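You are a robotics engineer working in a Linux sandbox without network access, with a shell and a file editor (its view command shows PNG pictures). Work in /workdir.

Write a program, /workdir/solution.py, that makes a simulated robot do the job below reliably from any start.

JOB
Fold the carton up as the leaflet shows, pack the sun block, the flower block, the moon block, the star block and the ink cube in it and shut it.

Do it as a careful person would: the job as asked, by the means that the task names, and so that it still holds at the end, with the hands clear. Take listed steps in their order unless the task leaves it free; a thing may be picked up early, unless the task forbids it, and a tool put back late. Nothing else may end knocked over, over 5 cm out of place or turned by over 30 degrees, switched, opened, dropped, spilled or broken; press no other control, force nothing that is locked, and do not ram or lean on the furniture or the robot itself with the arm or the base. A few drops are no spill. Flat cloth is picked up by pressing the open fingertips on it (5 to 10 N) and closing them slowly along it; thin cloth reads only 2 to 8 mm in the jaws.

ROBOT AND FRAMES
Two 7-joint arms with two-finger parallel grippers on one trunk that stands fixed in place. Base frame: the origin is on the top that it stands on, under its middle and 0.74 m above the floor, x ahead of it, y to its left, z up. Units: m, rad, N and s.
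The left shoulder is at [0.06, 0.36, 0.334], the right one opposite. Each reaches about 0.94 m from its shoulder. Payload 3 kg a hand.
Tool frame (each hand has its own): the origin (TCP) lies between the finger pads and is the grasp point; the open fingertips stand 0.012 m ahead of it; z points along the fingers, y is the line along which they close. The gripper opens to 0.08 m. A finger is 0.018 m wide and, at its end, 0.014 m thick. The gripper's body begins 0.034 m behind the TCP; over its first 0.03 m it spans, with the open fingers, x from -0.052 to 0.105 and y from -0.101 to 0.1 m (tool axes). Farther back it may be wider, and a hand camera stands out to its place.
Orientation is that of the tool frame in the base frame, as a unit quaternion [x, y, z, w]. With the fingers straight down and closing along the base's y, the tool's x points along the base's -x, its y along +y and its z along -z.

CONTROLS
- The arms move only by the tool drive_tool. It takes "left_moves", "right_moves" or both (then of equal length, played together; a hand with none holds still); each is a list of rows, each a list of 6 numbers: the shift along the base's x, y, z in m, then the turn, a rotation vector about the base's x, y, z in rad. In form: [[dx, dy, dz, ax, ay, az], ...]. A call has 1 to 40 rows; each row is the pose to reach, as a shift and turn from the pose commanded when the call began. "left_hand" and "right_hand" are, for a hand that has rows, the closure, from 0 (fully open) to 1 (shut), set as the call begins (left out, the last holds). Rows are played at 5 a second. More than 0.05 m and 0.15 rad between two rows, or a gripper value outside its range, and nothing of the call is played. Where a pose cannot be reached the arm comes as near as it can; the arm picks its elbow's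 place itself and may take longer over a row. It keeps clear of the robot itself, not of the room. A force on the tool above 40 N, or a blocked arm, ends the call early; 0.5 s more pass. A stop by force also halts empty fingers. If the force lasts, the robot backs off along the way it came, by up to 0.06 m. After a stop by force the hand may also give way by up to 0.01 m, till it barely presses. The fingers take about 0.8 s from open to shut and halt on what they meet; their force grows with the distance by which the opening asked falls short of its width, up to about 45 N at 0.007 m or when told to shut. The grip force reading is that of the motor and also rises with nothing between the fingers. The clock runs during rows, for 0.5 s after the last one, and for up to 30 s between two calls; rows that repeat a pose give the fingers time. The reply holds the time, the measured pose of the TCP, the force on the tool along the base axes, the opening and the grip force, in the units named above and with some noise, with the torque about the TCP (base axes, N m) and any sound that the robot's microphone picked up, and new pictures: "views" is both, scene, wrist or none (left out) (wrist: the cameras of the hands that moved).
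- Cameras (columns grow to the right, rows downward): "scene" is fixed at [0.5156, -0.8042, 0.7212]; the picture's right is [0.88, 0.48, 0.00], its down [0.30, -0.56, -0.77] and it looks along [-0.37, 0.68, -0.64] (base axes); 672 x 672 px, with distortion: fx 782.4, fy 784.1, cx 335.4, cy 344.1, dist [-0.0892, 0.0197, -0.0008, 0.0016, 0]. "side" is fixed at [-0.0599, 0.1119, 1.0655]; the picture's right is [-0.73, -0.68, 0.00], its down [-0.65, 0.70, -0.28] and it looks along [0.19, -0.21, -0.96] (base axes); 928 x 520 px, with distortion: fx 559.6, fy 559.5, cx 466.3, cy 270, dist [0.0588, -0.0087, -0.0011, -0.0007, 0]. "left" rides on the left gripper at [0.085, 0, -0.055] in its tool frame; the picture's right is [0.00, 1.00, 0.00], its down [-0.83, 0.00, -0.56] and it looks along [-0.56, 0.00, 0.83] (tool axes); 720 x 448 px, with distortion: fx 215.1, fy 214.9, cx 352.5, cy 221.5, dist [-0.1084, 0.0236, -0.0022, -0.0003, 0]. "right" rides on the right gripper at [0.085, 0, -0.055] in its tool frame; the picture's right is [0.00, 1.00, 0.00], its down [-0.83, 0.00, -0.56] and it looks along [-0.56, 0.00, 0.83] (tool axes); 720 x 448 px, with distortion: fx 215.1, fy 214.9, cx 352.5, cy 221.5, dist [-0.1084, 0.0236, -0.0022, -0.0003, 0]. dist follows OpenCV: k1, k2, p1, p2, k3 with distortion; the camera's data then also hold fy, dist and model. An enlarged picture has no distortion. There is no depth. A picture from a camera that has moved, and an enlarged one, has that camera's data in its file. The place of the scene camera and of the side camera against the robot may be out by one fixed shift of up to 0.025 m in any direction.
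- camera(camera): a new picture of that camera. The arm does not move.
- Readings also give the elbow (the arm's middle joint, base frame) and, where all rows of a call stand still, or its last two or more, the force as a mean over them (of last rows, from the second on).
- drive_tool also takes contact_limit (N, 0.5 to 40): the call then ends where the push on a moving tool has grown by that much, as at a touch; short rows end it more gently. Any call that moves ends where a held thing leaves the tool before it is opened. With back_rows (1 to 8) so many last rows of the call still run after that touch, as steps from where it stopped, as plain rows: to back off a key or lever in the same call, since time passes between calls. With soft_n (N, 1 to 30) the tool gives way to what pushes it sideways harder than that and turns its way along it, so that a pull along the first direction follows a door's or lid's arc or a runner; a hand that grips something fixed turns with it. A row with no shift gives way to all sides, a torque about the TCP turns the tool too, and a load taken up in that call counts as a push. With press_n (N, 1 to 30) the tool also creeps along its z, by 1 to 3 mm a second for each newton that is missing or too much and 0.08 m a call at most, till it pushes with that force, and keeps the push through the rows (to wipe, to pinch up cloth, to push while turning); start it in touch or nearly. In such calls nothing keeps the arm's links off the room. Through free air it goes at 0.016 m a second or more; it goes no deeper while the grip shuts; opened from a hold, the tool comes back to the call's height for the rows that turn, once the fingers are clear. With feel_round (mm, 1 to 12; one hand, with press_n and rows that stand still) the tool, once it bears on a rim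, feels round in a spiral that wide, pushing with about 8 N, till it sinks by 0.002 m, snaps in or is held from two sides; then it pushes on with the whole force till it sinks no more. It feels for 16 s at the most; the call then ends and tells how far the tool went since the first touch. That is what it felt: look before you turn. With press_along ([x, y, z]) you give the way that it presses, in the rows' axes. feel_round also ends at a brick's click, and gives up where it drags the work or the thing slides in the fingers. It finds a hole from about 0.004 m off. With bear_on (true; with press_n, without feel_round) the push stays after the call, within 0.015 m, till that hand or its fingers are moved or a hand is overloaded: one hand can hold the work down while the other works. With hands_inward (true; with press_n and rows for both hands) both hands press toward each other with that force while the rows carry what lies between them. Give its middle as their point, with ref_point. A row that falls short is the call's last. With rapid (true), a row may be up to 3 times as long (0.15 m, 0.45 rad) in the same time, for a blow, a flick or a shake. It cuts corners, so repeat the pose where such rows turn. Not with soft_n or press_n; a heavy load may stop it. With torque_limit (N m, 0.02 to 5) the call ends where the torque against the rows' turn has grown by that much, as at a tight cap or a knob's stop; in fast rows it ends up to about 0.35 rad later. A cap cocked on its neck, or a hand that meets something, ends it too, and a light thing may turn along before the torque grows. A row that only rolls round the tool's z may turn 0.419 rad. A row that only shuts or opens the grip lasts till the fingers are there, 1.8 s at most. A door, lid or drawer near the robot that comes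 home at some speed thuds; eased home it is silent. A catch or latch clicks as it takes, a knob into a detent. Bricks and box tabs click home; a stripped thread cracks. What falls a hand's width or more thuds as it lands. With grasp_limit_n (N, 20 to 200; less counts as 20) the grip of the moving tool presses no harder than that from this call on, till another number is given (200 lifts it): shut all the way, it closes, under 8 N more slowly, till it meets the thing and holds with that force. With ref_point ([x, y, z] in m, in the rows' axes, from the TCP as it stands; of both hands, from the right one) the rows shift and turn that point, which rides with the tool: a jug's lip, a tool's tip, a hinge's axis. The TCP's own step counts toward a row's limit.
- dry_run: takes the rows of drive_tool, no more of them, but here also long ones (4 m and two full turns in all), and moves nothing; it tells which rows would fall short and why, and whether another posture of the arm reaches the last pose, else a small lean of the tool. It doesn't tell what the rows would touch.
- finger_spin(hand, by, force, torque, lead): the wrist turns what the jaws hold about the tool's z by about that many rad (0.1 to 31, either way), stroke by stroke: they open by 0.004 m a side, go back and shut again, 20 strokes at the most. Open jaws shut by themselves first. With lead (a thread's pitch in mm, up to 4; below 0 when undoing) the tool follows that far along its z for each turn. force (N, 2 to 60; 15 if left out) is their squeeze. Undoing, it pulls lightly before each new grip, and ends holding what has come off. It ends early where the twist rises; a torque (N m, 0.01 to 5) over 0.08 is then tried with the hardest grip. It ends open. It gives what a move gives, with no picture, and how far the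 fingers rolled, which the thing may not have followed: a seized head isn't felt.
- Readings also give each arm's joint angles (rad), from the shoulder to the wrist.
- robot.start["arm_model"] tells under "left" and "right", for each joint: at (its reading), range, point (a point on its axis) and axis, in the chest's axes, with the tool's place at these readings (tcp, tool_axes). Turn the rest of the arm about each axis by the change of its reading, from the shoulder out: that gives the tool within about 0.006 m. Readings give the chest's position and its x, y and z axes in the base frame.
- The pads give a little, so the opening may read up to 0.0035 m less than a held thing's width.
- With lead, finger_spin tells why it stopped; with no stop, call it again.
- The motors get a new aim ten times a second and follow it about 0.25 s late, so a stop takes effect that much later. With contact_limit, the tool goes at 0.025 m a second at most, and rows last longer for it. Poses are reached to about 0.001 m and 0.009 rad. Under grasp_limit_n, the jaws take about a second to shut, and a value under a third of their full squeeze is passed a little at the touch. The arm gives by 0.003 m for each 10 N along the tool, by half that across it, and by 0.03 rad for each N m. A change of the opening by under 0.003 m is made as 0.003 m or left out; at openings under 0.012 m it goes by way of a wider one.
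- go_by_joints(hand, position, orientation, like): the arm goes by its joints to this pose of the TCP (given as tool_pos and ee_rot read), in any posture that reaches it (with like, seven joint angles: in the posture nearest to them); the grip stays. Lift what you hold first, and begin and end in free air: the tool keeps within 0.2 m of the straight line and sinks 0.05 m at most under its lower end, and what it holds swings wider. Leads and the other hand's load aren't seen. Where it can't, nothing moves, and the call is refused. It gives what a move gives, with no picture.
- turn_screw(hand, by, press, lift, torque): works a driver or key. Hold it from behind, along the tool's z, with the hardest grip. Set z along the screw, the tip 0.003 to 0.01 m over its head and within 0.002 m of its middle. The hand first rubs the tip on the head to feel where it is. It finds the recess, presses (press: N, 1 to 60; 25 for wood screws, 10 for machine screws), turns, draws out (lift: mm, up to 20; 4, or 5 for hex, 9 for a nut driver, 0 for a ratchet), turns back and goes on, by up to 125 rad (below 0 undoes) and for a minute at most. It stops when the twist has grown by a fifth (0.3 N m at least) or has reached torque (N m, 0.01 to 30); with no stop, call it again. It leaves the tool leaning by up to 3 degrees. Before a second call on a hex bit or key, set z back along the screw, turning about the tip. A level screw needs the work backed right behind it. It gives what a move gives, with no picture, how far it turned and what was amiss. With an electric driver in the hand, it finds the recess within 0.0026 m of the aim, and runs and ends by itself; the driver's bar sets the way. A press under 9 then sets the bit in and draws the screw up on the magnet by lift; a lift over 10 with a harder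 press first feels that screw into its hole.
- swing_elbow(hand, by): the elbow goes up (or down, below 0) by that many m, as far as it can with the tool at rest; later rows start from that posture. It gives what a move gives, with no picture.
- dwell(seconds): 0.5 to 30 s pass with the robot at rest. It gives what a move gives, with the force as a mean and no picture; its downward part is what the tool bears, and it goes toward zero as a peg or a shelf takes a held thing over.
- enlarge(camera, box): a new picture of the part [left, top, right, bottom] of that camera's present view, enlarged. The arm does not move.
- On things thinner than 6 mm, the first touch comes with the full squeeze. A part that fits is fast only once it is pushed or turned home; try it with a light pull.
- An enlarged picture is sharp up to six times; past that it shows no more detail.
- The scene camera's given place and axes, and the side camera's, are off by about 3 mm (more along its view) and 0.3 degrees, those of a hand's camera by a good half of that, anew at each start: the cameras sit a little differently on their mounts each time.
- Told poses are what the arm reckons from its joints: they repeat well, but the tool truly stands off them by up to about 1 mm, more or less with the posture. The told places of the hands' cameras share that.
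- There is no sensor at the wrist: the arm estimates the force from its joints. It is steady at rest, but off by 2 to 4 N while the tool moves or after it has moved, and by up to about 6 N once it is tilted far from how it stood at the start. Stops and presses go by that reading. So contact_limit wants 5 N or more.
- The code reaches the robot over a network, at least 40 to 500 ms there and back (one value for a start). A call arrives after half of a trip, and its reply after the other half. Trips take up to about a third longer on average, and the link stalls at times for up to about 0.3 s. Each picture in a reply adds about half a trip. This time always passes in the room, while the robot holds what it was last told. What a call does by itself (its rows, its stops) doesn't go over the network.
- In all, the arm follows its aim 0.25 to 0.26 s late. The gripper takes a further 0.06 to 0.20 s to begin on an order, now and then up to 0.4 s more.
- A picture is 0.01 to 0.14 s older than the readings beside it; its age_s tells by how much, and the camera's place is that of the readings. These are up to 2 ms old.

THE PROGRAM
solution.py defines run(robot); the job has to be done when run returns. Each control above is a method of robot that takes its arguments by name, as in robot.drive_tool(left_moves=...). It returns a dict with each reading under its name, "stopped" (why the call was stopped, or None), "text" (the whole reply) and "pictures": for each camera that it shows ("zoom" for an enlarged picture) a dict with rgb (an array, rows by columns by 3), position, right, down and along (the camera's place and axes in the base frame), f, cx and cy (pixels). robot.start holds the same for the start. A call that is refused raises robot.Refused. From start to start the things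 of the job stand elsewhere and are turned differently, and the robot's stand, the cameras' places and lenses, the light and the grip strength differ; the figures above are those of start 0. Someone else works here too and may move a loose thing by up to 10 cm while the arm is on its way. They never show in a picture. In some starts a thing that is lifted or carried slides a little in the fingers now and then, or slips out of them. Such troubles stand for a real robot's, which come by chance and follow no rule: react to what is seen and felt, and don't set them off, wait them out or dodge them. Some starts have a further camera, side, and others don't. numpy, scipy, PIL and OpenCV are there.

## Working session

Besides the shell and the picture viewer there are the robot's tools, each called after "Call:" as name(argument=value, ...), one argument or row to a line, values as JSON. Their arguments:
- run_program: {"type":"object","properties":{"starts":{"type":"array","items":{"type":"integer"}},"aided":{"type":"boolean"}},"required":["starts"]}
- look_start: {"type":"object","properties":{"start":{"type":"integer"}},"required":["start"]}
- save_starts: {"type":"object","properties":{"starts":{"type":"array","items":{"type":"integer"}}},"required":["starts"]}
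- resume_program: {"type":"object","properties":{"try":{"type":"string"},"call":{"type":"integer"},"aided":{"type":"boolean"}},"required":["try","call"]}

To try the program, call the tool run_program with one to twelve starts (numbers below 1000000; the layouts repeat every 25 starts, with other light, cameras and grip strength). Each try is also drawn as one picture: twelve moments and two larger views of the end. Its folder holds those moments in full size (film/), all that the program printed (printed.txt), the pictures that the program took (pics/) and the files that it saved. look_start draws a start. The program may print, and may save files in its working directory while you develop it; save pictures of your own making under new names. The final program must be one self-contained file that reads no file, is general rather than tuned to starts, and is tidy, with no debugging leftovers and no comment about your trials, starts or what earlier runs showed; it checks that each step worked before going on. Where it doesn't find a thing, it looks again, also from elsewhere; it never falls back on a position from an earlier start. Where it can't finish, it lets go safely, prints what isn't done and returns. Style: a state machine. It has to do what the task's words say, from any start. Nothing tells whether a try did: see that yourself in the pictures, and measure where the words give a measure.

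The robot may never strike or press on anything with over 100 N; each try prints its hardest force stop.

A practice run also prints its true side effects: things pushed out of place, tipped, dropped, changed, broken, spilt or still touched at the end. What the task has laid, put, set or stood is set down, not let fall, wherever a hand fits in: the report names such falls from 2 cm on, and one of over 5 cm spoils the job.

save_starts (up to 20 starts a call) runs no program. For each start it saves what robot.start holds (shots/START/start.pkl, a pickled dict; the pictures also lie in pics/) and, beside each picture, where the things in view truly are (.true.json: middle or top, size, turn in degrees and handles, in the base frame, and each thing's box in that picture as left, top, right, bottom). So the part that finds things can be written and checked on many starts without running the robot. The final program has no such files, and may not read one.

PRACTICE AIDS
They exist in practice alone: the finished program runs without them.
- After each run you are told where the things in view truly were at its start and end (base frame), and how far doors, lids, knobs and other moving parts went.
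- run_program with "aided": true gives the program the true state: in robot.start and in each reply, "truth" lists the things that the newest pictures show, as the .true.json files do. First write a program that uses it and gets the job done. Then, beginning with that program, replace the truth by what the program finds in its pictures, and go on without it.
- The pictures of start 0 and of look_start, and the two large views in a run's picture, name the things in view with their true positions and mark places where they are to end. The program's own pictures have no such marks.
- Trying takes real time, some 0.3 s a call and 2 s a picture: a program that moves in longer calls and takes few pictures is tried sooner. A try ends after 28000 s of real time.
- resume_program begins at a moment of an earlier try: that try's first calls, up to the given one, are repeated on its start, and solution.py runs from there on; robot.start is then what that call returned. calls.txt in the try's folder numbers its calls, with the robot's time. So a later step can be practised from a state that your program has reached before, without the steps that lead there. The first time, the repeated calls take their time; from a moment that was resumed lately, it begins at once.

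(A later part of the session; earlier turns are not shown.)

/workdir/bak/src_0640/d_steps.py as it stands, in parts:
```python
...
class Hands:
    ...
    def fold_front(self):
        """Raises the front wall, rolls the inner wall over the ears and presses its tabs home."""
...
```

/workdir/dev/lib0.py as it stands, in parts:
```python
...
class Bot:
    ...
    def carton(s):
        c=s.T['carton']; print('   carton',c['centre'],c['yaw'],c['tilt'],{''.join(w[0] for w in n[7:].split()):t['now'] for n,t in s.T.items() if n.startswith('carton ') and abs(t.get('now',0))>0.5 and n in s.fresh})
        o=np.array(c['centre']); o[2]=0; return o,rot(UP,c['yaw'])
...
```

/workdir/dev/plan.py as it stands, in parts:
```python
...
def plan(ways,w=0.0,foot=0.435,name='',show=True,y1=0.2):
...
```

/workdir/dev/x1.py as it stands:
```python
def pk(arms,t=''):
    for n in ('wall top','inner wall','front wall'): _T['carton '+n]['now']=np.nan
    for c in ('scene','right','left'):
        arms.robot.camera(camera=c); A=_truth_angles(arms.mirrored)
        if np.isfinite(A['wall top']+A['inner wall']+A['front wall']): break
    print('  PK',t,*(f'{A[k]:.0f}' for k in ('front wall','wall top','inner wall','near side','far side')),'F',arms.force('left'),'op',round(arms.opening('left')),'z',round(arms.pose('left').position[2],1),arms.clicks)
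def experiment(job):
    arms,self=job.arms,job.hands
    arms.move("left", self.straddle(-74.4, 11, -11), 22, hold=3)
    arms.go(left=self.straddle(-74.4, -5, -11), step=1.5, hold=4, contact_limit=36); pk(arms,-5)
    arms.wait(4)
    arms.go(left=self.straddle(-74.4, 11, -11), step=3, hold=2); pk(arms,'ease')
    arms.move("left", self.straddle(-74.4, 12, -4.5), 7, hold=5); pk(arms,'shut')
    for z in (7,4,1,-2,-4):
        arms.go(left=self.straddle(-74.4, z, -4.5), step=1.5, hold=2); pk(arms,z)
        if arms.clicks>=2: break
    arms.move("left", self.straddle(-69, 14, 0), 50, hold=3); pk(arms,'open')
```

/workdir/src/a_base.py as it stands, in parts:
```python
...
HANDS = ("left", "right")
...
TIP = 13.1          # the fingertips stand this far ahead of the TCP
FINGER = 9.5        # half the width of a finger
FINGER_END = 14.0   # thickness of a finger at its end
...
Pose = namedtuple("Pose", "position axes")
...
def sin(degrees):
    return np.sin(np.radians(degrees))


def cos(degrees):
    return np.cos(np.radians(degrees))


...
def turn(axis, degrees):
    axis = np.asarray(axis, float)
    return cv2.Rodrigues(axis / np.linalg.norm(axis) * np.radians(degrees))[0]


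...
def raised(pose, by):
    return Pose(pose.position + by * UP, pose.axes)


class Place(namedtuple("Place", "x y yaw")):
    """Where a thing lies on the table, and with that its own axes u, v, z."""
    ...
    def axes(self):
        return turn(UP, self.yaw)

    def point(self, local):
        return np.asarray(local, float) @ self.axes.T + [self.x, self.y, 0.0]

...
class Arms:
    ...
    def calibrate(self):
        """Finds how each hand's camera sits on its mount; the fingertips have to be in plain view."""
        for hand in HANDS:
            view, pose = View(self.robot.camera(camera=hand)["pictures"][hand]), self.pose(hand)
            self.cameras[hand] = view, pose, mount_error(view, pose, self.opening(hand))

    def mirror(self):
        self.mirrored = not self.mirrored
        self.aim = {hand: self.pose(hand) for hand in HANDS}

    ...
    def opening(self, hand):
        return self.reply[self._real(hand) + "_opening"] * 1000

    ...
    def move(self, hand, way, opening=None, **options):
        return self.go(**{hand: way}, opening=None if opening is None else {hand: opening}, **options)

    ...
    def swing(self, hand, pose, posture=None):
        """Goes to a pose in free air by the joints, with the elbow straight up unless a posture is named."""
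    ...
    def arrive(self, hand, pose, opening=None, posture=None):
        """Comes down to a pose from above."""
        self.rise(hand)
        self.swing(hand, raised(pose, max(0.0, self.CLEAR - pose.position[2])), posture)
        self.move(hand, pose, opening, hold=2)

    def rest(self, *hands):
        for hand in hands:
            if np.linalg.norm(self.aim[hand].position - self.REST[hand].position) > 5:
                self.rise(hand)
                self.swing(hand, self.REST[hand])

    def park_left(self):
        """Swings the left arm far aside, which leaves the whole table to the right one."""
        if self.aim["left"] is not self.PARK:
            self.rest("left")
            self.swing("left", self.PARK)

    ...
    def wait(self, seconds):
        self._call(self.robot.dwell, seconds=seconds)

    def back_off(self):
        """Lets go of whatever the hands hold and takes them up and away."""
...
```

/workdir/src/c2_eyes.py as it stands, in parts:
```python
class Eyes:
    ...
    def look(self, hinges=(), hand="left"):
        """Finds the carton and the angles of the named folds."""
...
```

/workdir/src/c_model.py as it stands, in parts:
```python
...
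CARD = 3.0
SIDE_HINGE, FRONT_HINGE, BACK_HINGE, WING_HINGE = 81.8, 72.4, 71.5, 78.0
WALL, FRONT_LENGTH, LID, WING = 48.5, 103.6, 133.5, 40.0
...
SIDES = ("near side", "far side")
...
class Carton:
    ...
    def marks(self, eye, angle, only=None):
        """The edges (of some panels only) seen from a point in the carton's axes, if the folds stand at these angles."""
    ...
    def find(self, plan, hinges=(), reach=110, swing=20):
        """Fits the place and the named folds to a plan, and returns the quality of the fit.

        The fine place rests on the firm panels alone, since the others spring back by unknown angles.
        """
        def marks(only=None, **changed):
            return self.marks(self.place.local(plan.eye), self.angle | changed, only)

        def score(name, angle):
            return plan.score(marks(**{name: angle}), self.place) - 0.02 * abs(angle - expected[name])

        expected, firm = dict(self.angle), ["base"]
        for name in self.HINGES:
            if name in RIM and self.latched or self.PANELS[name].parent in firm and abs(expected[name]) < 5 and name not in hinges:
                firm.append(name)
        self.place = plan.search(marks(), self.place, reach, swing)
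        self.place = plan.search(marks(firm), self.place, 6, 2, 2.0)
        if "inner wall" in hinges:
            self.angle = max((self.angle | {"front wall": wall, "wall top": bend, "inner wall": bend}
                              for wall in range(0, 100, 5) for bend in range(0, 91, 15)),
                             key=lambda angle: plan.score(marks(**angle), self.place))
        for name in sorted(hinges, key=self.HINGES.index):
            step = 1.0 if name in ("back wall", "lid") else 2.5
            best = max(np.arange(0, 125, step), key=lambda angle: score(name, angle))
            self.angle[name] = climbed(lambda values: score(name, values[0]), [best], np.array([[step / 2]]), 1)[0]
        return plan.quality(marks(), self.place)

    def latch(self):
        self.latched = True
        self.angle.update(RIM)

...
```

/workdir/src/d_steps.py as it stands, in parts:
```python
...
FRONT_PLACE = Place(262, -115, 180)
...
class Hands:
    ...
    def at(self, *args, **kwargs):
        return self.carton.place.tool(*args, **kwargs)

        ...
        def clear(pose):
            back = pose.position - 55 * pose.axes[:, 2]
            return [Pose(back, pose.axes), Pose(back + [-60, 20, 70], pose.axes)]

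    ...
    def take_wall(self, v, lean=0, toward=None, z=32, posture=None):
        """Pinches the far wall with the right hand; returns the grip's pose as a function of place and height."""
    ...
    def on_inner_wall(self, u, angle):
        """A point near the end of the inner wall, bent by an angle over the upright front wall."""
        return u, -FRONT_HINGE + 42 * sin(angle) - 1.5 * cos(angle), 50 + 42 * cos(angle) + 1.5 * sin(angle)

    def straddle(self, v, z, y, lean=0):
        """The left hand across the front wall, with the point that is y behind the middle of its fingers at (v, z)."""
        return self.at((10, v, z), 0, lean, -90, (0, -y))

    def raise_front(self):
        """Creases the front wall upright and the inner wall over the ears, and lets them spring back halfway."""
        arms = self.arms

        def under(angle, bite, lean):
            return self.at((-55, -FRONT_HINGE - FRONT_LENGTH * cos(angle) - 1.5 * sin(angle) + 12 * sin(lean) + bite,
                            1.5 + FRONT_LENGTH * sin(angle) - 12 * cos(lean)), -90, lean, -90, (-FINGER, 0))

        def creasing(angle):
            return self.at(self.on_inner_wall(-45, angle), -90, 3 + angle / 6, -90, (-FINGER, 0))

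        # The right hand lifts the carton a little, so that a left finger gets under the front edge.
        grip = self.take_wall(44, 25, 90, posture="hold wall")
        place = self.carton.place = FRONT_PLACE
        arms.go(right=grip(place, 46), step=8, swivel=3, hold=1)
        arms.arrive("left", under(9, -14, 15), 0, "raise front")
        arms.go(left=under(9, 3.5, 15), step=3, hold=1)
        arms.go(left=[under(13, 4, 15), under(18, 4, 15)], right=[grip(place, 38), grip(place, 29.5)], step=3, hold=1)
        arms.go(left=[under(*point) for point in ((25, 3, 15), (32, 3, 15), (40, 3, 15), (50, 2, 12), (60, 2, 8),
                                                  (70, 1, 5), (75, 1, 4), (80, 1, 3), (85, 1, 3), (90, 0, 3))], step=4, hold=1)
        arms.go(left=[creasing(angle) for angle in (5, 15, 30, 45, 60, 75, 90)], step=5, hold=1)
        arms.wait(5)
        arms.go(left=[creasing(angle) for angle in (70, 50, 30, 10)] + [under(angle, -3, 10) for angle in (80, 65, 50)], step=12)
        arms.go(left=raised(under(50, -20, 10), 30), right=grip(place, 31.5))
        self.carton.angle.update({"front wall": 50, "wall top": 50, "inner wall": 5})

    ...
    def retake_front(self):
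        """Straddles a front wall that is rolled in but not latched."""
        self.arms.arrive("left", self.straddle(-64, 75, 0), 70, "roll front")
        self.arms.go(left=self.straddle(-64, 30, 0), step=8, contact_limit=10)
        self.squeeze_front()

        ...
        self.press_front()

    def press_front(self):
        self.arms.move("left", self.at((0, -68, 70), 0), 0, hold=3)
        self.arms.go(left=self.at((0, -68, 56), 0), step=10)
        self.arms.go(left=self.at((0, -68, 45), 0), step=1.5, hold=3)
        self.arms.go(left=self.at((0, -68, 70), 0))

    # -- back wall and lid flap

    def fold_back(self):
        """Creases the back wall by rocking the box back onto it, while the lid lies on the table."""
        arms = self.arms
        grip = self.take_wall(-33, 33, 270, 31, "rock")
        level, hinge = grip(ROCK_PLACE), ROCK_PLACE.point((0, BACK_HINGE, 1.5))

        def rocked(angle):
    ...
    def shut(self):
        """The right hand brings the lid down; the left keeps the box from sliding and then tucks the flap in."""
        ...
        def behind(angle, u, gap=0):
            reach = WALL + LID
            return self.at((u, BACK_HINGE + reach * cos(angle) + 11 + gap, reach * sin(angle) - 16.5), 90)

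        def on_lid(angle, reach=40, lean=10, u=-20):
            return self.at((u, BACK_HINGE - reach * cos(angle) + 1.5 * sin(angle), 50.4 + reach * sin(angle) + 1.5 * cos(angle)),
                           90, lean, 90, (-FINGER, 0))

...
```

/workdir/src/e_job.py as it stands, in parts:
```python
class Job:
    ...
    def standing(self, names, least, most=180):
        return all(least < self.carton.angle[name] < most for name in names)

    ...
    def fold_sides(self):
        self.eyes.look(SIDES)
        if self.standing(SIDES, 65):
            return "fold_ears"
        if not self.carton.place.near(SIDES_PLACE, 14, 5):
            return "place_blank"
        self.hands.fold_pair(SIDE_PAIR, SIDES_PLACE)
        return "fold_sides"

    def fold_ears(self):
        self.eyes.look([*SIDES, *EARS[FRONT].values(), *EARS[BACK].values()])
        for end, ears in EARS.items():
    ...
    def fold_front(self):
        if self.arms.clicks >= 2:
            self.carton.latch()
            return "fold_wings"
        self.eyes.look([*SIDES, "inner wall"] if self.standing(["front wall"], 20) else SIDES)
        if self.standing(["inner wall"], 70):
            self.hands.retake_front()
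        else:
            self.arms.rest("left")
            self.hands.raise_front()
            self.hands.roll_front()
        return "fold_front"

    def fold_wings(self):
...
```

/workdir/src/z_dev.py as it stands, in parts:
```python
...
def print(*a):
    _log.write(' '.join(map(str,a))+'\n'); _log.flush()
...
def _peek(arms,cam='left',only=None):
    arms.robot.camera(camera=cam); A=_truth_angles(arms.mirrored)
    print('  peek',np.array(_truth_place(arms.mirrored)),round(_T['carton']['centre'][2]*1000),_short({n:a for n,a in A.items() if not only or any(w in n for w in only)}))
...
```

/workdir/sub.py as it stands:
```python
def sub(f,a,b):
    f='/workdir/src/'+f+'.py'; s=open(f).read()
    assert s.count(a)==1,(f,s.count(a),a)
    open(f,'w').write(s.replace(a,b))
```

```bash
cd /workdir; cp -r src bak/src_1040; python3 - <<'F'
from sub import sub
s=open('src/d_steps.py').read()
a=s.index('    def raise_front(self):'); b=s.index('    # -- back wall and lid flap')
new='''    def hold_for_front(self, z):
        """The right hand takes the carton to where the front wall is folded; returns its grip as a function of height."""
        grip = self.take_wall(44, 25, 90, posture="hold wall")
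        self.arms.go(right=grip(FRONT_PLACE, z), step=8, swivel=3, hold=1)
        self.carton.place = FRONT_PLACE
        return lambda height: grip(FRONT_PLACE, height)

    def raise_front(self):
        """Creases the front wall upright and the inner wall over the ears, and lets them spring back halfway."""
        arms = self.arms

        def under(angle, bite, lean):
            return self.at((-55, -FRONT_HINGE - FRONT_LENGTH * cos(angle) - 1.5 * sin(angle) + 12 * sin(lean) + bite,
                            1.5 + FRONT_LENGTH * sin(angle) - 12 * cos(lean)), -90, lean, -90, (-FINGER, 0))

        def creasing(angle):
            return self.at(self.on_inner_wall(-45, angle), -90, 3 + angle / 6, -90, (-FINGER, 0))

        # The right hand lifts the carton a little, so that a left finger gets under the front edge.
        grip = self.hold_for_front(46)
        arms.arrive("left", under(9, -14, 15), 0, "raise front")
        arms.go(left=under(9, 3.5, 15), step=3, hold=1)
        arms.go(left=[under(13, 4, 15), under(18, 4, 15)], right=[grip(38), grip(29.5)], step=3, hold=1)
        arms.go(left=[under(*point) for point in ((25, 3, 15), (32, 3, 15), (40, 3, 15), (50, 2, 12), (60, 2, 8),
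                                                  (70, 1, 5), (75, 1, 4), (80, 1, 3), (85, 1, 3), (90, 0, 3))], step=4, hold=1)
        arms.go(left=[creasing(angle) for angle in (5, 15, 30, 45, 60, 75, 90)], step=5, hold=1)
        arms.wait(5)
        arms.go(left=[creasing(angle) for angle in (70, 50, 30, 10)] + [under(angle, -3, 10) for angle in (80, 65, 50)], step=12)
        arms.go(left=raised(under(50, -20, 10), 30), right=grip(31.5))
        self.carton.angle.update({"front wall": 50, "wall top": 30, "inner wall": 30})

    def roll_front(self):
        """Rolls the inner wall over the ears: the open left hand pushes it in with one finger and straddles both walls."""
        arms, gap = self.arms, 46
        outside = gap / 2 + FINGER_END
        arms.swing("left", self.straddle(-125, 110, outside), "roll front")
        arms.move("left", self.straddle(-125, 85, outside, 6), gap)
        if self.carton.angle["inner wall"] < 60:
            arms.go(left=[self.straddle(-108, 78, outside, 12), self.straddle(-85, 87, outside, 15)]
                    + [self.straddle(*self.on_inner_wall(0, angle)[1:], outside, lean)
                       for angle, lean in ((15, 18), (30, 22), (45, 28), (52, 34))], step=8)
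        else:
            arms.go(left=[self.straddle(v, z, -gap / 2, 36) for v, z in ((-140, 60), (-114, 38), (-98, 41))], step=8)

        # The wall is set upright while the inner wall still slopes upward, or that would drag an ear in with it.
        arms.go(left=[self.straddle(v, z, -gap / 2, lean) for v, z, lean in
                      ((-85, 46, 36), (-74.5, 44, 36), (-74, 42, 24), (-74, 38, 12), (-74, 21, 12))], step=4, swivel=4, hold=3)
        arms.move("right", raised(arms.aim["right"], 1.5), 32, hold=3)
        arms.go(right=[self.at((-SIDE_HINGE, 60, 66), 90, 25, 90), self.at((-125, 90, 90), 90, 15, 90)])
        self.carton.angle.update({"front wall": 55, "wall top": 40, "inner wall": 70})

    def latch_front(self):
        """Works the inner wall upright by squeezes, and with the fingers still round it presses on its top with the palm.

        With the fingers wide, that flattens the wall's top; with them just shut, it drives the tabs into their slots.
        """
        def fingers(gap, z):
            return self.straddle(-74.4, z, -max(gap, 3 * CARD) / 2)

        arms = self.arms
        for gap, z in ((36, 25), (28, 21), (22, 17), (28, 11)):
            arms.move("left", fingers(gap, z), gap, step=5, hold=2)
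        for gap in 3 * (22, 7, 13, 7, 13):
            arms.move("left", fingers(gap, 11), gap, hold=4)
            arms.go(left=fingers(gap, -4.5), step=1.5, hold=2, contact_limit=34)
            arms.wait(3)
            if arms.clicks >= 2:
                break
            arms.go(left=fingers(gap, 11), step=3, hold=1)
        arms.move("left", self.straddle(-69, 14, 0), 50, hold=3)
        arms.go(left=self.straddle(-69, 80, 0))

'''
open('src/d_steps.py','w').write(s[:a]+new+s[b:])
sub('e_job','''        self.eyes.look([*SIDES, "inner wall"] if self.standing(["front wall"], 20) else SIDES)
        if self.standing(["inner wall"], 70):
            self.hands.retake_front()
        else:
            self.arms.rest("left")
            self.hands.raise_front()
            self.hands.roll_front()
        return "fold_front"
''','''        self.eyes.look(SIDES)
        self.arms.rest("left")
        if self.standing(["inner wall"], 60):
            self.hands.hold_for_front(31.5)
        else:
            self.hands.raise_front()
        self.hands.roll_front()
        self.hands.latch_front()
        return "fold_front"
''')
sub('c_model','''        if "inner wall" in hinges:
            self.angle = max((self.angle | {"front wall": wall, "wall top": bend, "inner wall": bend}
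                              for wall in range(0, 100, 5) for bend in range(0, 91, 15)),
                             key=lambda angle: plan.score(marks(**angle), self.place))
''','')
F
python3 - <<'F'
s=open('/workdir/dev/x1.py').read()
s=s[:s.index('def experiment')]+'''def experiment(job):
    arms,self=job.arms,job.hands
    arms.move("left", self.straddle(-74.4, 12, -4.5), 0, hold=4)
    arms.move("left", self.straddle(-69, 14, 0), 50, hold=3)
    arms.go(left=self.straddle(-69, 80, 0)); pk(arms,'sprung')
    go=arms.go
    def g(*a,**k):
        r=go(*a,**k); pk(arms); return r
    arms.go=g
    job.fold_front(); pk(arms,'end')
'''
open('/workdir/dev/x1.py','w').write(s)
F
./mx 089_start324 168 dev/x1.py
```

```text
ok
```

Call:
resume_program(
  try="089_start324",
  call=168,
  aided=true,
)

```text
start 324: the program ran to its end; ended at 579 s after 100 calls; force stops 1, the hardest at 40 N; side effects: order tray was pushed out of place; picture: runs/100_start324/film.png
truly, at the start (base frame, m): carton middle [0.169, 0.13, 0.002], turned 15.0 degrees; sun block middle [0.24, -0.138, 0.014], turned 96.0 degrees; carton inside top [0.169, 0.132, 0.003], turned 15.0 degrees; flower block middle [0.179, -0.144, 0.014], turned 96.0 degrees; moon block middle [0.058, -0.155, 0.014], turned 96.0 degrees; star block middle [-0.003, -0.161, 0.014], turned 96.0 degrees; ink cube middle [0.119, -0.15, 0.014], turned 96.0 degrees; desk fan vanes middle [0.65, -0.733, 0.325], turned to 0.0 degrees (shut 0.0, open 180.0); carton right front ear middle [0.297, 0.064, 0.002], turned to -0.0 degrees (shut 90.0, open 0.0); carton right side middle [0.272, 0.158, 0.002], turned to 0.0 degrees (shut 90.0, open 0.0); desk fan speed dial middle [0.65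, -0.705, 0.107], turned to 0.0 degrees (shut 0.0, open 120.0)
truly, at the end (base frame, m): carton middle [0.26, 0.114, 0.002], turned 0.0 degrees; sun block middle [0.314, -0.212, 0.014], turned 90.0 degrees; carton inside top [0.26, 0.116, 0.003], turned 0.0 degrees; flower block middle [0.253, -0.212, 0.014], turned 90.0 degrees; moon block middle [0.131, -0.211, 0.014], turned 90.0 degrees; star block middle [0.07, -0.211, 0.014], turned 90.0 degrees; ink cube middle [0.192, -0.212, 0.014], turned 90.0 degrees; carton wall top middle [0.26, 0.046, 0.051], turned to 80.7 degrees (shut 90.0, open 0.0); carton inner wall middle [0.26, 0.05, 0.027], turned to 98.3 degrees (shut 90.0, open 0.0); carton front wall middle [0.26, 0.043, 0.026], turned to 89.5 degrees (shut 90.0, open 0.0); carton left front ear middle [0.208, 0.046, 0.027], turned to 89.6 degrees (shut 90.0, open 0.0); carton right front ear middle [0.313, 0.046, 0.027], turned to 89.6 degrees (shut 90.0, open 0.0); carton right back ear middle [0.315, 0.186, 0.027], turned to 82.7 degrees (shut 90.0, open 0.0); carton left side middle [0.178, 0.115, 0.026], turned to 88.8 degrees (shut 90.0, open 0.0); carton right side middle [0.342, 0.114, 0.026], turned to 88.8 degrees (shut 90.0, open 0.0); carton right lid wing middle [0.356, 0.305, 0.002], turned to -0.0 degrees (shut 90.0, open 0.0)
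truly, parts that move: desk fan vanes turns from 0 (shut) to 180 (open) degrees: 0 at the start, 0 to 0 on the way, 0 at the end; carton right front ear turns from 90 (shut) to 0 (open) degrees: -0 at the start, -0 to 89.9 on the way, 89.6 at the end; carton right side turns from 90 (shut) to 0 (open) degrees: 0 at the start, 0 to 90.9 on the way, 88.8 at the end; desk fan speed dial turns from 0 (shut) to 120 (open) degrees: 0 at the start, 0 to 0 on the way, 0 at the end; carton inner wall turns from 90 (shut) to 0 (open) degrees: 103.3 at the start, 64.8 to 120.8 on the way, 98.3 at the end; carton front wall turns from 90 (shut) to 0 (open) degrees: 88.8 at the start, 51.6 to 90.5 on the way, 89.5 at the end; carton wall top turns from 90 (shut) to 0 (open) degrees: 51 at the start, 31.8 to 88.1 on the way, 80.7 at the end; carton left front ear turns from 90 (shut) to 0 (open) degrees: 89.5 at the start, 88.2 to 90 on the way, 89.6 at the end
```

```bash
cd /workdir; grep REPLAY runs/100*/log.txt; sed -n '/live from/,$p' runs/100*/log.txt | grep "PK\|STOP\|heard\|see\|Trouble" | tail -50
```

```text
  PK sprung 52 32 65 80 81 F [-0.4  1.5 -1.3] op 50 z 92.7 0
  PK  52 32 65 80 81 F [ 0.2  2.1 -1.2] op 50 z 93.6 0
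  PK  52 32 65 80 81 F [-0.1 -0.2 -1.9] op 50 z 140.0 0
  see [ 260.5 -121.   180.2] q=0.57 fw=55 wt=40 iw=70 ns=83 nfe=88 nbe=90 fs=80 ffe=85 fbe=83 | err [-1.5  0.   0.2] wt:32 iw:65
  PK  52 32 65 80 81 F [ 0.   1.4 -0.4] op 50 z 330.2 0
  PK  52 nan 65 80 81 F [ 0.1  1.5 -0.3] op 50 z 330.2 0
  PK  52 nan 65 80 90 F [ 0.1  1.3 -0.3] op 50 z 330.2 0
  PK  52 nan 65 80 91 F [ 0.2  1.4 -0.4] op 50 z 330.2 0
  PK  52 32 65 80 91 F [-0.7  1.2  0.9] op 46 z 94.6 0
  PK  58 32 66 80 91 F [0.2 2.9 0.1] op 46 z 65.7 0
  PK  88 36 90 83 90 F [-1.3  0.9  2.4] op 46 z 39.7 0
  PK  88 36 89 84 84 F [-1.1  0.8  1.7] op 46 z 39.5 0
  PK  88 36 88 84 84 F [-1.4  1.1  1.9] op 46 z 39.5 0
  PK  89 32 104 84 84 F [-0.8  1.5  0.3] op 38 z 38.2 0
  PK  89 38 109 86 86 F [-1.9  2.1 -0.9] op 29 z 34.7 0
  PK  89 47 112 87 87 F [0.5 0.2 5.2] op 22 z 32.5 0
  PK  89 47 107 86 86 F [-0.9  1.5  1.4] op 28 z 24.8 0
#215 drive r=253,52,24 F=0,0,-2 op=14 STOP stopped in row 3 (right hand): the held thing left the tool; the commanded pose is now the measured one
  PK  90 49 115 87 87 F [-0.5  0.4 -0.4] op 20 z 23.7 0
#218 drive r=252,52,21 F=-2,-2,4 op=22 STOP stopped in row 13 (right hand): the force on the tool passed its limit at 40 N (the readings are from after the stop); t
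  PK  89 64 99 88 88 F [-2.4  2.1  4.5] op 22 z 20.6 0
  PK  89 62 101 88 88 F [-0.5  2.2 -1.4] op 23 z 22.5 0
  PK  90 63 117 88 88 F [-0.3  1.1 -1.2] op 9 z 22.5 0
#225 drive r=252,45,20 F=-1,-2,1 op=9 STOP stopped in row 11 (right hand): the force on the tool changed by as much as was asked; the commanded pose now lies on th
  PK  90 70 110 88 88 F [-0.9  1.9  1. ] op 9 z 19.6 0
  PK  90 70 110 88 88 F [-1.6  1.6 -2.3] op 9 z 24.4 0
  PK  90 64 110 88 88 F [-1.1  2.7 -0.5] op 13 z 24.1 0
#232 drive r=252,47,20 F=-2,-3,4 op=13 STOP stopped in row 13 (right hand): the force on the tool changed by as much as was asked; the commanded pose now lies on th
  PK  90 70 105 88 88 F [-2.4  3.   3.8] op 13 z 20.0 0
  PK  90 68 106 88 88 F [ 1.6  0.8 -1.8] op 13 z 23.4 0
  PK  90 69 111 88 88 F [ 0.2  0.5 -1.3] op 9 z 23.1 0
#239 drive r=252,46,20 F=-0,-2,1 op=9 STOP stopped in row 11 (right hand): the force on the tool changed by as much as was asked; the commanded pose now lies on th
  PK  90 69 111 88 88 F [-0.2  1.5  1. ] op 9 z 19.8 0
  PK  90 69 111 88 88 F [-1.6  1.8 -1.9] op 9 z 24.0 0
  PK  90 65 112 88 88 F [-1.1  2.8 -2.7] op 12 z 24.1 0
#246 drive r=252,47,20 F=-1,-2,4 op=11 STOP stopped in row 12 (right hand): the force on the tool changed by as much as was asked; the commanded pose now lies on th
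  PK  90 69 108 88 88 F [-1.4  2.   3.8] op 11 z 19.9 0
  PK  90 69 108 88 88 F [-1.1  2.5 -2. ] op 11 z 23.2 0
  PK  89 59 104 88 88 F [-0.9  1.6  1.1] op 22 z 23.8 0
  PK  89 86 77 89 89 F [-6.1  8.9 28.2] op 24 z 18.1 0
#256 drive r=252,51,24 F=-1,-2,-2 op=22 STOP stopped in row 7 (right hand): the held thing left the tool; the commanded pose is now the measured one
  PK  88 76 89 88 88 F [-0.7  1.8 -1.8] op 22 z 23.7 0
  PK  90 70 109 88 88 F [-1.   1.4 -1.4] op 10 z 24.1 0
#261 drive r=252,46,18 F=-6,-11,28 op=9 heard: click, click
  PK  90 80 100 89 89 F [-6.3 11.2 28.4] op 9 z 18.5 2
  PK  90 81 98 89 89 F [-0.8  1.5 -0.5] op 49 z 26.7 2
  PK  90 81 98 89 89 F [-0.6  1.4 -1.3] op 49 z 92.9 2
  PK end 90 81 98 89 89 F [-0.6  1.4 -1.3] op 49 z 92.9 2
```

```bash
cd /workdir; grep -n "" runs/100_start324/calls.txt | sed -n '245,275p' | cut -c1-160; ./lg 100_start324 205 219 | head -30
```

```text
245:245 544.4 s camera
246:246 547.6 s drive_tool
247:247 547.7 s camera
248:248 551.5 s dwell
249:249 552.8 s drive_tool
250:250 553.0 s camera
251:251 555.3 s drive_tool
252:252 555.5 s camera
253:253 558.9 s drive_tool
254:254 559.1 s camera
255:255 562.9 s dwell
256:256 564.6 s drive_tool
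257:257 565.5 s drive_tool
258:258 565.7 s camera
259:259 567.5 s drive_tool
260:260 567.7 s camera
261:261 571.1 s drive_tool
262:262 571.3 s camera
263:263 575.1 s dwell
264:264 576.6 s drive_tool
265:265 576.8 s camera
266:266 578.2 s drive_tool
267:267 578.4 s camera
268:268 578.7 s camera
/workdir/runs/100_start324
#205 drive l=387,209,103 F=-1,-1,-2 op=32
#206 camer
  PK  88 36 88 84 84 F [-1.4  1.1  1.9] op 46 z 39.5 0
#207 drive r=252,58,38 F=-1,-2,0 op=38
#208 camer
  PK  89 32 104 84 84 F [-0.8  1.5  0.3] op 38 z 38.2 0
#209 drive r=252,55,35 F=-2,-2,-1 op=29
#210 camer
  PK  89 38 109 86 86 F [-1.9  2.1 -0.9] op 29 z 34.7 0
#211 drive r=252,53,32 F=0,-0,5 op=22
#212 camer
  PK  89 47 112 87 87 F [0.5 0.2 5.2] op 22 z 32.5 0
#213 drive r=252,55,25 F=-1,-2,1 op=28
#214 camer
  PK  89 47 107 86 86 F [-0.9  1.5  1.4] op 28 z 24.8 0
#215 drive r=253,52,24 F=0,0,-2 op=14 STOP stopped in row 3 (right hand): the held thing left the tool; the commanded pose is now the measured one
#216 drive r=252,52,24 F=-0,-0,-0 op=20
#217 camer
  PK  90 49 115 87 87 F [-0.5  0.4 -0.4] op 20 z 23.7 0
#218 drive r=252,52,21 F=-2,-2,4 op=22 STOP stopped in row 13 (right hand): the force on the tool passed its limit at 40 N (the readings are from after the stop); t
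#219 camer
```

```bash
cd /workdir; python3 - <<'F'
s=open('/workdir/dev/x1.py').read()
s=s[:s.index('def experiment')]+'''def experiment(job):
    arms,self=job.arms,job.hands
    arms.mirror(); job.carton.place=FRONT_PLACE
    def f(z,lean=0,gap=22):
        p=self.straddle(-74.4,z,-gap/2); c=self.carton.place.point((0,-74.4,z+14)); R=turn(self.carton.place.axes[:,0],lean)
        return Pose(c+R@(p.position-c),R@p.axes)
    pk(arms,'start'); print(f(0,-5).axes[:,2]@self.carton.place.axes)
    arms.go(left=f(1),step=1.5,hold=2); pk(arms,1)
    for lean in (-2,-4,-6):
        arms.go(left=f(0,lean),step=1,swivel=1,hold=2); pk(arms,lean)
    arms.go(left=f(-3,-6),step=1,swivel=1,hold=2); pk(arms,'-3')
    arms.go(left=f(-3,0),step=1,swivel=1,hold=2); pk(arms,'back')
    arms.move('left',f(-3,0),28,hold=3); pk(arms,'28')
    arms.go(left=f(-4.5,0),step=1,swivel=1,hold=2); pk(arms,'more')
'''
open('/workdir/dev/x1.py','w').write(s)
F
./my dev/x1.py
```

```text
ok
```

Call:
resume_program(
  try="100_start324",
  call=217,
  aided=true,
)

```text
start 324: the program ran to its end; ended at 520 s after 17 calls; force stops 0; side effects: order tray was pushed out of place; gift box inner is still touched; gift box roll is still touched; picture: runs/101_start324/film.png
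truly, at the start (base frame, m): carton middle [0.169, 0.13, 0.002], turned 15.0 degrees; sun block middle [0.24, -0.138, 0.014], turned 96.0 degrees; carton inside top [0.169, 0.132, 0.003], turned 15.0 degrees; flower block middle [0.179, -0.144, 0.014], turned 96.0 degrees; moon block middle [0.058, -0.155, 0.014], turned 96.0 degrees; star block middle [-0.003, -0.161, 0.014], turned 96.0 degrees; ink cube middle [0.119, -0.15, 0.014], turned 96.0 degrees; desk fan vanes middle [0.65, -0.733, 0.325], turned to 0.0 degrees (shut 0.0, open 180.0); carton right front ear middle [0.297, 0.064, 0.002], turned to -0.0 degrees (shut 90.0, open 0.0); carton right side middle [0.272, 0.158, 0.002], turned to 0.0 degrees (shut 90.0, open 0.0); desk fan speed dial middle [0.65, -0.705, 0.107], turned to 0.0 degrees (shut 0.0, open 120.0)
truly, at the end (base frame, m): carton middle [0.262, 0.115, 0.002], turned 0.0 degrees; sun block middle [0.314, -0.212, 0.014], turned 90.0 degrees; carton inside top [0.262, 0.116, 0.003], turned 0.0 degrees; flower block middle [0.253, -0.212, 0.014], turned 90.0 degrees; moon block middle [0.131, -0.211, 0.014], turned 90.0 degrees; star block middle [0.07, -0.211, 0.014], turned 90.0 degrees; ink cube middle [0.192, -0.212, 0.014], turned 90.0 degrees; carton inner wall middle [0.262, 0.058, 0.028], turned to 67.4 degrees (shut 90.0, open 0.0); carton front wall middle [0.262, 0.043, 0.026], turned to 88.7 degrees (shut 90.0, open 0.0); carton wall top middle [0.262, 0.046, 0.05], turned to 91.1 degrees (shut 90.0, open 0.0); carton left front ear middle [0.209, 0.047, 0.026], turned to 89.5 degrees (shut 90.0, open 0.0); carton left side middle [0.18, 0.115, 0.026], turned to 89.2 degrees (shut 90.0, open 0.0); carton right back ear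 middle [0.317, 0.186, 0.027], turned to 82.9 degrees (shut 90.0, open 0.0); carton right side middle [0.344, 0.114, 0.026], turned to 89.2 degrees (shut 90.0, open 0.0); carton left back ear middle [0.208, 0.184, 0.027], turned to 89.0 degrees (shut 90.0, open 0.0); carton right lid wing middle [0.359, 0.304, 0.002], turned to -0.0 degrees (shut 90.0, open 0.0)
truly, parts that move: desk fan vanes turns from 0 (shut) to 180 (open) degrees: 0 at the start, 0 to 0 on the way, 0 at the end; carton right front ear turns from 90 (shut) to 0 (open) degrees: -0 at the start, -0 to -0 on the way, -0 at the end; carton right side turns from 90 (shut) to 0 (open) degrees: 0 at the start, 0 to 90.9 on the way, 89.2 at the end; desk fan speed dial turns from 0 (shut) to 120 (open) degrees: 0 at the start, 0 to 0 on the way, 0 at the end; carton inner wall turns from 90 (shut) to 0 (open) degrees: 103.3 at the start, 64.8 to 120.8 on the way, 67.4 at the end; carton front wall turns from 90 (shut) to 0 (open) degrees: 88.8 at the start, 51.6 to 90.5 on the way, 88.7 at the end; carton wall top turns from 90 (shut) to 0 (open) degrees: 51 at the start, 31.8 to 91.1 on the way, 91.1 at the end; carton left front ear turns from 90 (shut) to 0 (open) degrees: 89.5 at the start, 88.2 to 91.3 on the way, 89.5 at the end
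```

```bash
cd /workdir; cat runs/101*/log.txt | grep -v camer | tail -30 | cut -c1-150
```

```text
#0 start
  PK start 90 49 115 87 87 F [-0.4  0.7 -0.6] op 20 z 23.8 0
[ 0.  -0.1 -1. ]
#2 drive r=252,52,21 F=-3,-7,18 op=21
  PK 1 90 55 109 88 88 F [-3.3  6.9 18.1] op 21 z 21.1 0
#4 drive r=252,53,20 F=-4,-6,21 op=22
  PK -2 90 62 102 88 88 F [-4.5  6.4 20.8] op 22 z 20.3 0
#6 drive r=252,52,19 F=-4,-5,19 op=21
  PK -4 90 74 93 88 88 F [-3.7  5.1 19.2] op 21 z 19.2 0
#8 drive r=253,52,19 F=-2,-7,15 op=21
  PK -6 90 75 92 88 88 F [-1.9  7.1 15. ] op 21 z 18.9 0
#10 drive r=253,52,19 F=-3,-9,24 op=21
  PK -3 90 76 92 88 88 F [-3.   9.4 23.8] op 21 z 18.8 0
#12 drive r=253,52,19 F=-2,-7,23 op=22
  PK back 89 80 87 88 88 F [-2.   7.3 22.6] op 22 z 18.8 0
#14 drive r=253,53,20 F=-2,-1,1 op=29
  PK 28 88 69 91 88 88 F [-1.9  1.   1. ] op 29 z 20.0 0
#16 drive r=253,54,18 F=-3,-1,23 op=28
  PK more 89 91 67 89 89 F [-2.8  1.1 23.1] op 28 z 17.5 0
```

```bash
cd /workdir; python3 - <<'F'
from sub import sub
sub('d_steps','''        With the fingers wide, that flattens the wall's top; with them just shut, it drives the tabs into their slots.
        """
        def fingers(gap, z):
            return self.straddle(-74.4, z, -max(gap, 3 * CARD) / 2)
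''','''        With the fingers apart, the palm rolls the wall's top flat; with them just shut, it drives the tabs into their slots.
        """
        def fingers(gap, z, roll=0):
            return self.straddle(-74.4, z, -max(gap, 3 * CARD) / 2, -roll)
''')
sub('d_steps','''        for gap in 3 * (22, 7, 13, 7, 13):
            arms.move("left", fingers(gap, 11), gap, hold=4)
            arms.go(left=fingers(gap, -4.5), step=1.5, hold=2, contact_limit=34)
''','''        for gap in 3 * (22, 28, 7, 13, 7, 13):
            arms.move("left", fingers(gap, 11), gap, hold=4)
            arms.go(left=fingers(gap, -4, 5 if gap > 20 else 0), step=1.2, hold=2, contact_limit=32)
''')
sub('a_base','''        """Lets go of whatever the hands hold and takes them up and away."""
        self.held.clear()
        busy = [hand for hand in HANDS if self.aim[hand].position[2] < 300]
        for hand in busy:
            with suppress(Trouble):
''','''        """Sets down a block that is still held, lets go of everything and takes the hands up and away."""
        loaded = [hand for hand in self.held if self.opening(hand) > 15]
        self.held.clear()
        for hand in loaded:
            with suppress(Trouble):
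                self.move(hand, raised(self.aim[hand], TIP + 8 - self.aim[hand].position[2]), step=5, contact_limit=8)
        busy = [hand for hand in HANDS if self.aim[hand].position[2] < 300]
        for hand in busy:
            with suppress(Trouble):
''')
F
./lg 089_start257 300 420 | sed -n '/STATE shut/,$p' | head -50 | cut -c1-170
```

```text
STATE shut
#351 go_by r=305,-97,273 F=1,-3,1 op=38
#352 enlar
  see [279.  -52.5 195.4] q=0.58 fw=89 wt=86 iw=94 bw=32 f=65 ns=89 nfe=90 nbe=91 nw=92 fs=89 ffe=90 fbe=84 fw=95 | err [ 0.  -0.5 -0.6] 
#353 go_by r=348,-137,183 F=1,-1,2 op=38
#354 drive r=348,-137,183 F=1,-1,2 op=44
#355 drive r=384,-285,92 F=-0,-1,3 op=44
#356 go_by l=380,299,330 F=1,2,-0 op=16
#357 go_by l=361,44,171 F=0,1,1 op=16
#358 drive l=356,67,73 F=0,1,-0 op=80
#359 drive l=357,59,33 F=1,2,-0 op=80
#360 drive r=331,-131,178 F=0,-1,2 op=44
#361 drive r=315,-106,95 F=-1,-2,4 op=44
#362 drive r=312,-94,84 F=2,-0,4 op=44
#363 drive l=349,91,78 F=-0,2,-2 op=80
#364 drive r=310,-91,77 F=0,0,5 op=44
#365 go_by l=267,68,82 F=1,2,-2 op=80
#366 drive l=236,47,79 F=1,2,-2 op=64
#367 drive l=246,11,78 F=0,4,-5 op=64
#368 drive l=246,11,69 F=0,4,-3 op=64 r=311,-89,73 F=0,-2,9 op=44
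#369 drive l=255,72,92 F=-0,1,-2 op=64
#370 drive r=310,-89,66 F=-2,-2,8 op=44
#371 dwell
#372 drive r=327,-133,134 F=1,-2,2 op=44
STATE shut
#373 drive r=327,-133,140 F=1,-0,4 op=44
#374 go_by r=350,-480,330 F=2,-1,0 op=44
#375 drive l=255,72,140 F=0,1,-2 op=64
#376 go_by l=304,-52,260 F=-1,2,-2 op=64
#377 enlar
  see [272.  -49.5 194.4] q=0.76 fw=89 wt=86 iw=94 bw=87 l=96 f=88 ns=89 nfe=90 nbe=91 nw=92 fs=89 ffe=90 fbe=84 fw=95 | err [ 0.   1.5 -0.6] fbe:89
STATE put_back
#378 enlar
  see [272.2 -50.5 194.3] q=0.74 fw=89 wt=86 iw=94 bw=87 l=96 f=88 ns=89 nfe=90 nbe=91 nw=92 fs=89 ffe=90 fbe=84 fw=95 | err [ 0.2  0.5 -0.7] fbe:89
#379 go_by l=380,300,330 F=1,-0,-1 op=64
#380 go_by r=375,-24,140 F=-2,1,3 op=44
#381 drive r=375,-24,80 F=1,0,2 op=80
#382 drive r=374,-24,25 F=0,1,3 op=80
#383 drive r=288,-47,25 F=-0,-0,2 op=80
#384 drive r=297,-44,80 F=0,-0,2 op=80
STATE put_back
#385 drive r=297,-45,140 F=1,1,2 op=80
#386 go_by r=350,-480,330 F=-0,0,1 op=80
#387 go_by l=240,-71,260 F=0,3,-1 op=64
#388 enlar
  see [195.7 -70.1 193.7] q=0.70 fw=89 wt=86 iw=94 bw=87 l=96 f=88 ns=89 nfe=90 nbe=91 nw=92 fs=89 ffe=90 fbe=84 fw=95 | err [ 0.7 -0.1 -0.3] fbe:89
STATE return_tray
#389 go_by l=380,300,330 F=1,0,-0 op=64
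#390 go_by r=200,130,200 F=0,-0,2 op=80
#391 enlar
```

```bash
cd /workdir; python3 - <<'F'
from sub import sub
sub('d_steps','''self.at((-45, 100, 170), 90), 44, "lid")''','''self.at((-45, 100, 215), 90), 44, "lid")''')
sub('c_model','''        for name in sorted(hinges, key=self.HINGES.index):
''','''        if "lid" in hinges:
            self.angle = max((self.angle | {"back wall": back, "lid": lid} for back in range(29, 90, 4) for lid in range(0, 97, 4)),
                             key=lambda angle: plan.score(marks(**angle), self.place))
        for name in sorted(hinges, key=self.HINGES.index):
''')
F
cat > dev/x2.py <<'F'
def experiment(job):
    arms,self,c=job.arms,job.hands,job.carton
    arms.calibrate()
    c.place=Place(279,-52,196); c.latch(); c.angle.update({'back wall':32,'flap':65,'near wing':92,'far wing':95,'near back ear':91,'far back ear':84})
    arms.aim['left']=arms.PARK
    go=arms.go; n=[0]
    def g(left=None,right=None,**k):
        if k.get('step') in (4,1.5) and left is not None and n[0]<2:
            n[0]+=1; left=None
            if right is None: return True
        return go(left,right,**k)
    arms.go=g
    for k in range(3):
        print('STATE shut')
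        try:
            if job.shut()!='shut': break
        except Trouble as t: print('TROUBLE',t); arms.back_off()
        _peek(arms,'scene',('back w','lid','flap','wing'))
F
./my dev/x2.py; grep -n "" runs/089_start257/calls.txt | sed -n '351,354p'
```

```text
ok
351:351 877.3 s go_by_joints
352:352 877.5 s enlarge
353:353 882.0 s go_by_joints
354:354 883.6 s drive_tool
```

Call:
resume_program(
  try="089_start257",
  call=352,
  aided=true,
)

```text
start 257: the program ran to its end; ended at 986 s after 51 calls; force stops 1, the hardest at 45 N; side effects: order tray was pushed out of place; picture: runs/102_start257/film.png
truly, at the start (base frame, m): carton middle [0.107, -0.188, 0.002], turned 162.0 degrees; sun block middle [0.035, 0.104, 0.014], turned -85.0 degrees; carton inside top [0.107, -0.19, 0.003], turned 162.0 degrees; flower block middle [0.096, 0.109, 0.014], turned -85.0 degrees; moon block middle [0.218, 0.119, 0.014], turned -85.0 degrees; star block middle [0.278, 0.125, 0.014], turned -85.0 degrees; ink cube middle [0.157, 0.114, 0.014], turned -85.0 degrees; yellow t-shirt middle [0.481, 0.3, 0.036], its own corners (two of the hem, then the upper outer ends) [[0.402, 0.295, 0.005], [0.474, 0.303, 0.005], [0.53, 0.201, 0.005], [0.426, 0.376, 0.005]], the middle of its top edge [0.565, 0.277, 0.009], 20% lying open; blue basket middle [0.478, 0.29, 0.04], turned -90.0 degrees; box folding leaflet middle [0.401, -0.256, 0.133], turned -91.0 degrees; carton left front ear middle [0.238, -0.129, 0.002], turned to -0.0 degrees (shut 90.0, open 0.0); carton left side middle [0.208, -0.222, 0.002], turned to -0.0 degrees (shut 90.0, open 0.0); order tray middle [0.157, 0.114, 0.005], turned 5.0 degrees
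truly, at the end (base frame, m): carton middle [0.265, -0.032, 0.002], turned -164.0 degrees; sun block middle [0.282, 0.01, 0.013], turned -73.0 degrees; carton inside top [0.266, -0.033, 0.003], turned -164.0 degrees; flower block middle [0.228, -0.004, 0.013], turned -75.0 degrees; moon block middle [0.291, -0.024, 0.013], turned 15.0 degrees; star block middle [0.237, -0.039, 0.013], turned 15.0 degrees; ink cube middle [0.274, -0.068, 0.013], turned -75.0 degrees; yellow t-shirt middle [0.481, 0.3, 0.036], its own corners (two of the hem, then the upper outer ends) [[0.402, 0.295, 0.005], [0.474, 0.303, 0.005], [0.53, 0.201, 0.005], [0.426, 0.376, 0.005]], the middle of its top edge [0.565, 0.277, 0.009], 20% lying open; blue basket middle [0.478, 0.29, 0.04], turned -90.0 degrees; fabric ink pad middle [0.506, -0.622, 0.015], turned -84.0 degrees; box folding leaflet middle [0.538, -0.251, 0.133], turned -91.0 degrees; folded yellow t-shirt middle [0.163, -0.635, 0.031], turned -89.0 degrees; order tray middle [0.193, 0.212, 0.005], turned 0.0 degrees; folded yellow t-shirt middle [0.173, -0.631, 0.01], turned -91.0 degrees; carton left front ear middle [0.297, 0.048, 0.026], turned to 89.6 degrees (shut 90.0, open 0.0); green tray middle [0.508, -0.66, 0.008], turned -87.0 degrees
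truly, parts that move: carton left front ear turns from 90 (shut) to 0 (open) degrees: -0 at the start, -1.5 to 148.5 on the way, 89.6 at the end; carton left side turns from 90 (shut) to 0 (open) degrees: -0 at the start, -0 to 135.6 on the way, 89.7 at the end; carton inner wall turns from 90 (shut) to 0 (open) degrees: 0 at the start, 0 to 107.9 on the way, 91 at the end; carton wall top turns from 90 (shut) to 0 (open) degrees: -0 at the start, -0.2 to 98.5 on the way, 88.2 at the end; carton front wall turns from 90 (shut) to 0 (open) degrees: -0 at the start, -0 to 90.6 on the way, 89.4 at the end; carton left lid wing turns from 90 (shut) to 0 (open) degrees: 0 at the start, 0 to 155.9 on the way, 92.1 at the end; carton left back ear turns from 90 (shut) to 0 (open) degrees: 0 at the start, -3.4 to 142.5 on the way, 86.9 at the end; carton right front ear turns from 90 (shut) to 0 (open) degrees: -0 at the start, -1.1 to 147 on the way, 89.6 at the end
```

```bash
cd /workdir; cat runs/102*/log.txt | grep -v "camer\|go_by" | tail -70 | cut -c1-190
```

```text
#0 start
STATE shut
#3 enlar
  see [279.2 -52.2 196. ] q=0.59 fw=89 wt=86 iw=94 bw=30 f=65 ns=89 nfe=90 nbe=91 nw=92 fs=89 ffe=90 fbe=84 fw=95 | err [ 0.2 -0.2  0. ] 
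#5 drive r=350,-136,228 F=-1,-1,0 op=44
#6 drive r=388,-287,86 F=0,-3,0 op=44
#9 drive l=354,67,73 F=0,2,1 op=80
#10 drive l=356,60,33 F=0,-0,-1 op=80
#11 drive r=333,-130,179 F=1,1,1 op=44
#12 drive r=315,-105,95 F=1,-2,3 op=44
#13 drive r=312,-93,83 F=-1,-1,6 op=44
#14 drive l=347,92,78 F=0,2,-2 op=80
#15 drive r=311,-91,77 F=1,-0,5 op=44
#17 drive l=236,46,79 F=-1,0,-2 op=64
#18 drive r=311,-89,72 F=-1,0,4 op=44
#19 drive l=254,72,92 F=-1,1,-3 op=64
#20 drive r=311,-88,67 F=-3,2,16 op=44
#21 dwell
#22 drive r=328,-132,133 F=0,-1,2 op=44
  peek [268. -36. 196.] 2 bw=90 l=50 f=56 fw=93 nw=90
STATE shut
#24 drive r=328,-132,140 F=-2,-3,1 op=44
#26 drive l=254,71,140 F=-0,2,-2 op=64
#28 enlar
  see [269.  -36.  196.2] q=0.68 fw=89 wt=86 iw=94 bw=74 l=20 f=88 ns=89 nfe=90 nbe=91 nw=92 fs=89 ffe=90 fbe=84 fw=95 | err [1.  0.  0.2] bw:52 l:50 f:56
#29 REFUSED it found no way there; nothing moved
TROUBLE it found no way there; nothing moved
#30 drive l=305,-52,260 F=-2,3,-2 op=80
#31 drive l=320,-52,302 F=0,2,-2 op=80
  peek [268. -36. 196.] 2 bw=52 l=50 f=56 fw=93 nw=90
STATE shut
#35 enlar
  see [268.  -36.  196.1] q=0.61 fw=89 wt=86 iw=94 bw=74 l=20 f=88 ns=89 nfe=90 nbe=91 nw=92 fs=89 ffe=90 fbe=84 fw=95 | err [0.  0.  0.1] bw:52 l:50 f:56
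#37 drive r=339,-120,228 F=1,-1,1 op=44
#38 drive r=346,-165,172 F=1,-1,1 op=44
#40 drive l=343,83,73 F=0,1,0 op=80
#41 drive l=345,76,33 F=-0,2,-2 op=80
#42 drive r=322,-113,178 F=0,-1,2 op=44
#43 drive r=309,-76,134 F=1,-4,6 op=44 STOP stopped in row 12 (right hand): the force on the tool passed its limit at 45 N (the readings are from after the stop); t
TROUBLE stopped in row 12 (right hand): the force on the tool passed its limit at 45 N (the readings are from after the stop); the commanded pose is now the measured one
#44 drive l=344,77,33 F=0,2,1 op=80
#45 drive l=341,86,76 F=-1,2,-2 op=80
#46 drive r=308,-76,133 F=-1,-1,2 op=64
#47 drive r=311,-89,177 F=0,1,-0 op=64
#49 drive l=341,86,139 F=0,1,-2 op=80
  peek [265. -32. 196.] 2 bw=64 l=53 f=56 fw=92 nw=90
```

```bash
cd /workdir; python3 - <<'F'
from sub import sub
sub('d_steps','''        slope = self.carton.angle["back wall"]
        arms.arrive("right", self.at((-45, 100, 215), 90), 44, "lid")
        arms.go(right=[self.at((-45, 250, 160), 90), behind(slope, -40, 14)])
''','''        # A straight lid is raised by its end; one that has sprung open again is pushed just above its crease.
        slope = self.carton.angle["back wall"]
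        way = [behind(slope, -40, 14), *(behind(angle, np.interp(angle, [60, 80], [-40, -30])) for angle in np.linspace(slope, 88, 7)),
               *(on_lid(*point) for point in ((86, 115, 12, -30), (78, 105, 15, -30), (74, 88, 15, -30), (67, 84, 15, -30),
                                              (60, 78, 15, -25), (55, 60, 14)))]
        if self.lid_creased:
            way = [self.at((-20, 190, 80), 90, 12)]
        arms.park_left()
        arms.arrive("right", self.at((-45, 100, 215), 90), 44, "lid")
        arms.go(right=[self.at((-45, 250, 160), 90), way.pop(0)])
''')
sub('d_steps','''        arms.go(right=[behind(angle, np.interp(angle, [60, 80], [-40, -30])) for angle in np.linspace(slope, 88, 7)], step=15, hold=1)
        arms.go(right=[on_lid(*point) for point in ((86, 115, 12, -30), (78, 105, 15, -30), (74, 88, 15, -30), (67, 84, 15, -30),
                                                    (60, 78, 15, -25), (55, 60, 14), (53, 40, 12))], step=10, hold=1)
''','''        arms.go(right=[*way, on_lid(53, 40, 12)], step=10, hold=1)
        self.lid_creased = True
''')
sub('d_steps','''        self.table_end = np.inf

''','''        self.table_end = np.inf
        self.lid_creased = False

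''')
sub('e_job','''        if self.standing(["lid"], 45):
            self.eyes.look(["back wall", "lid"])''','''        if self.hands.lid_creased:
            self.eyes.look(["back wall", "lid"])''')
sub('c2_eyes','''80 if carton.angle["lid"] > 45 else 300)''','''80 if carton.angle["lid"] > 75 else 300)''')
F
./my dev/x2.py
```

```text
ok
```

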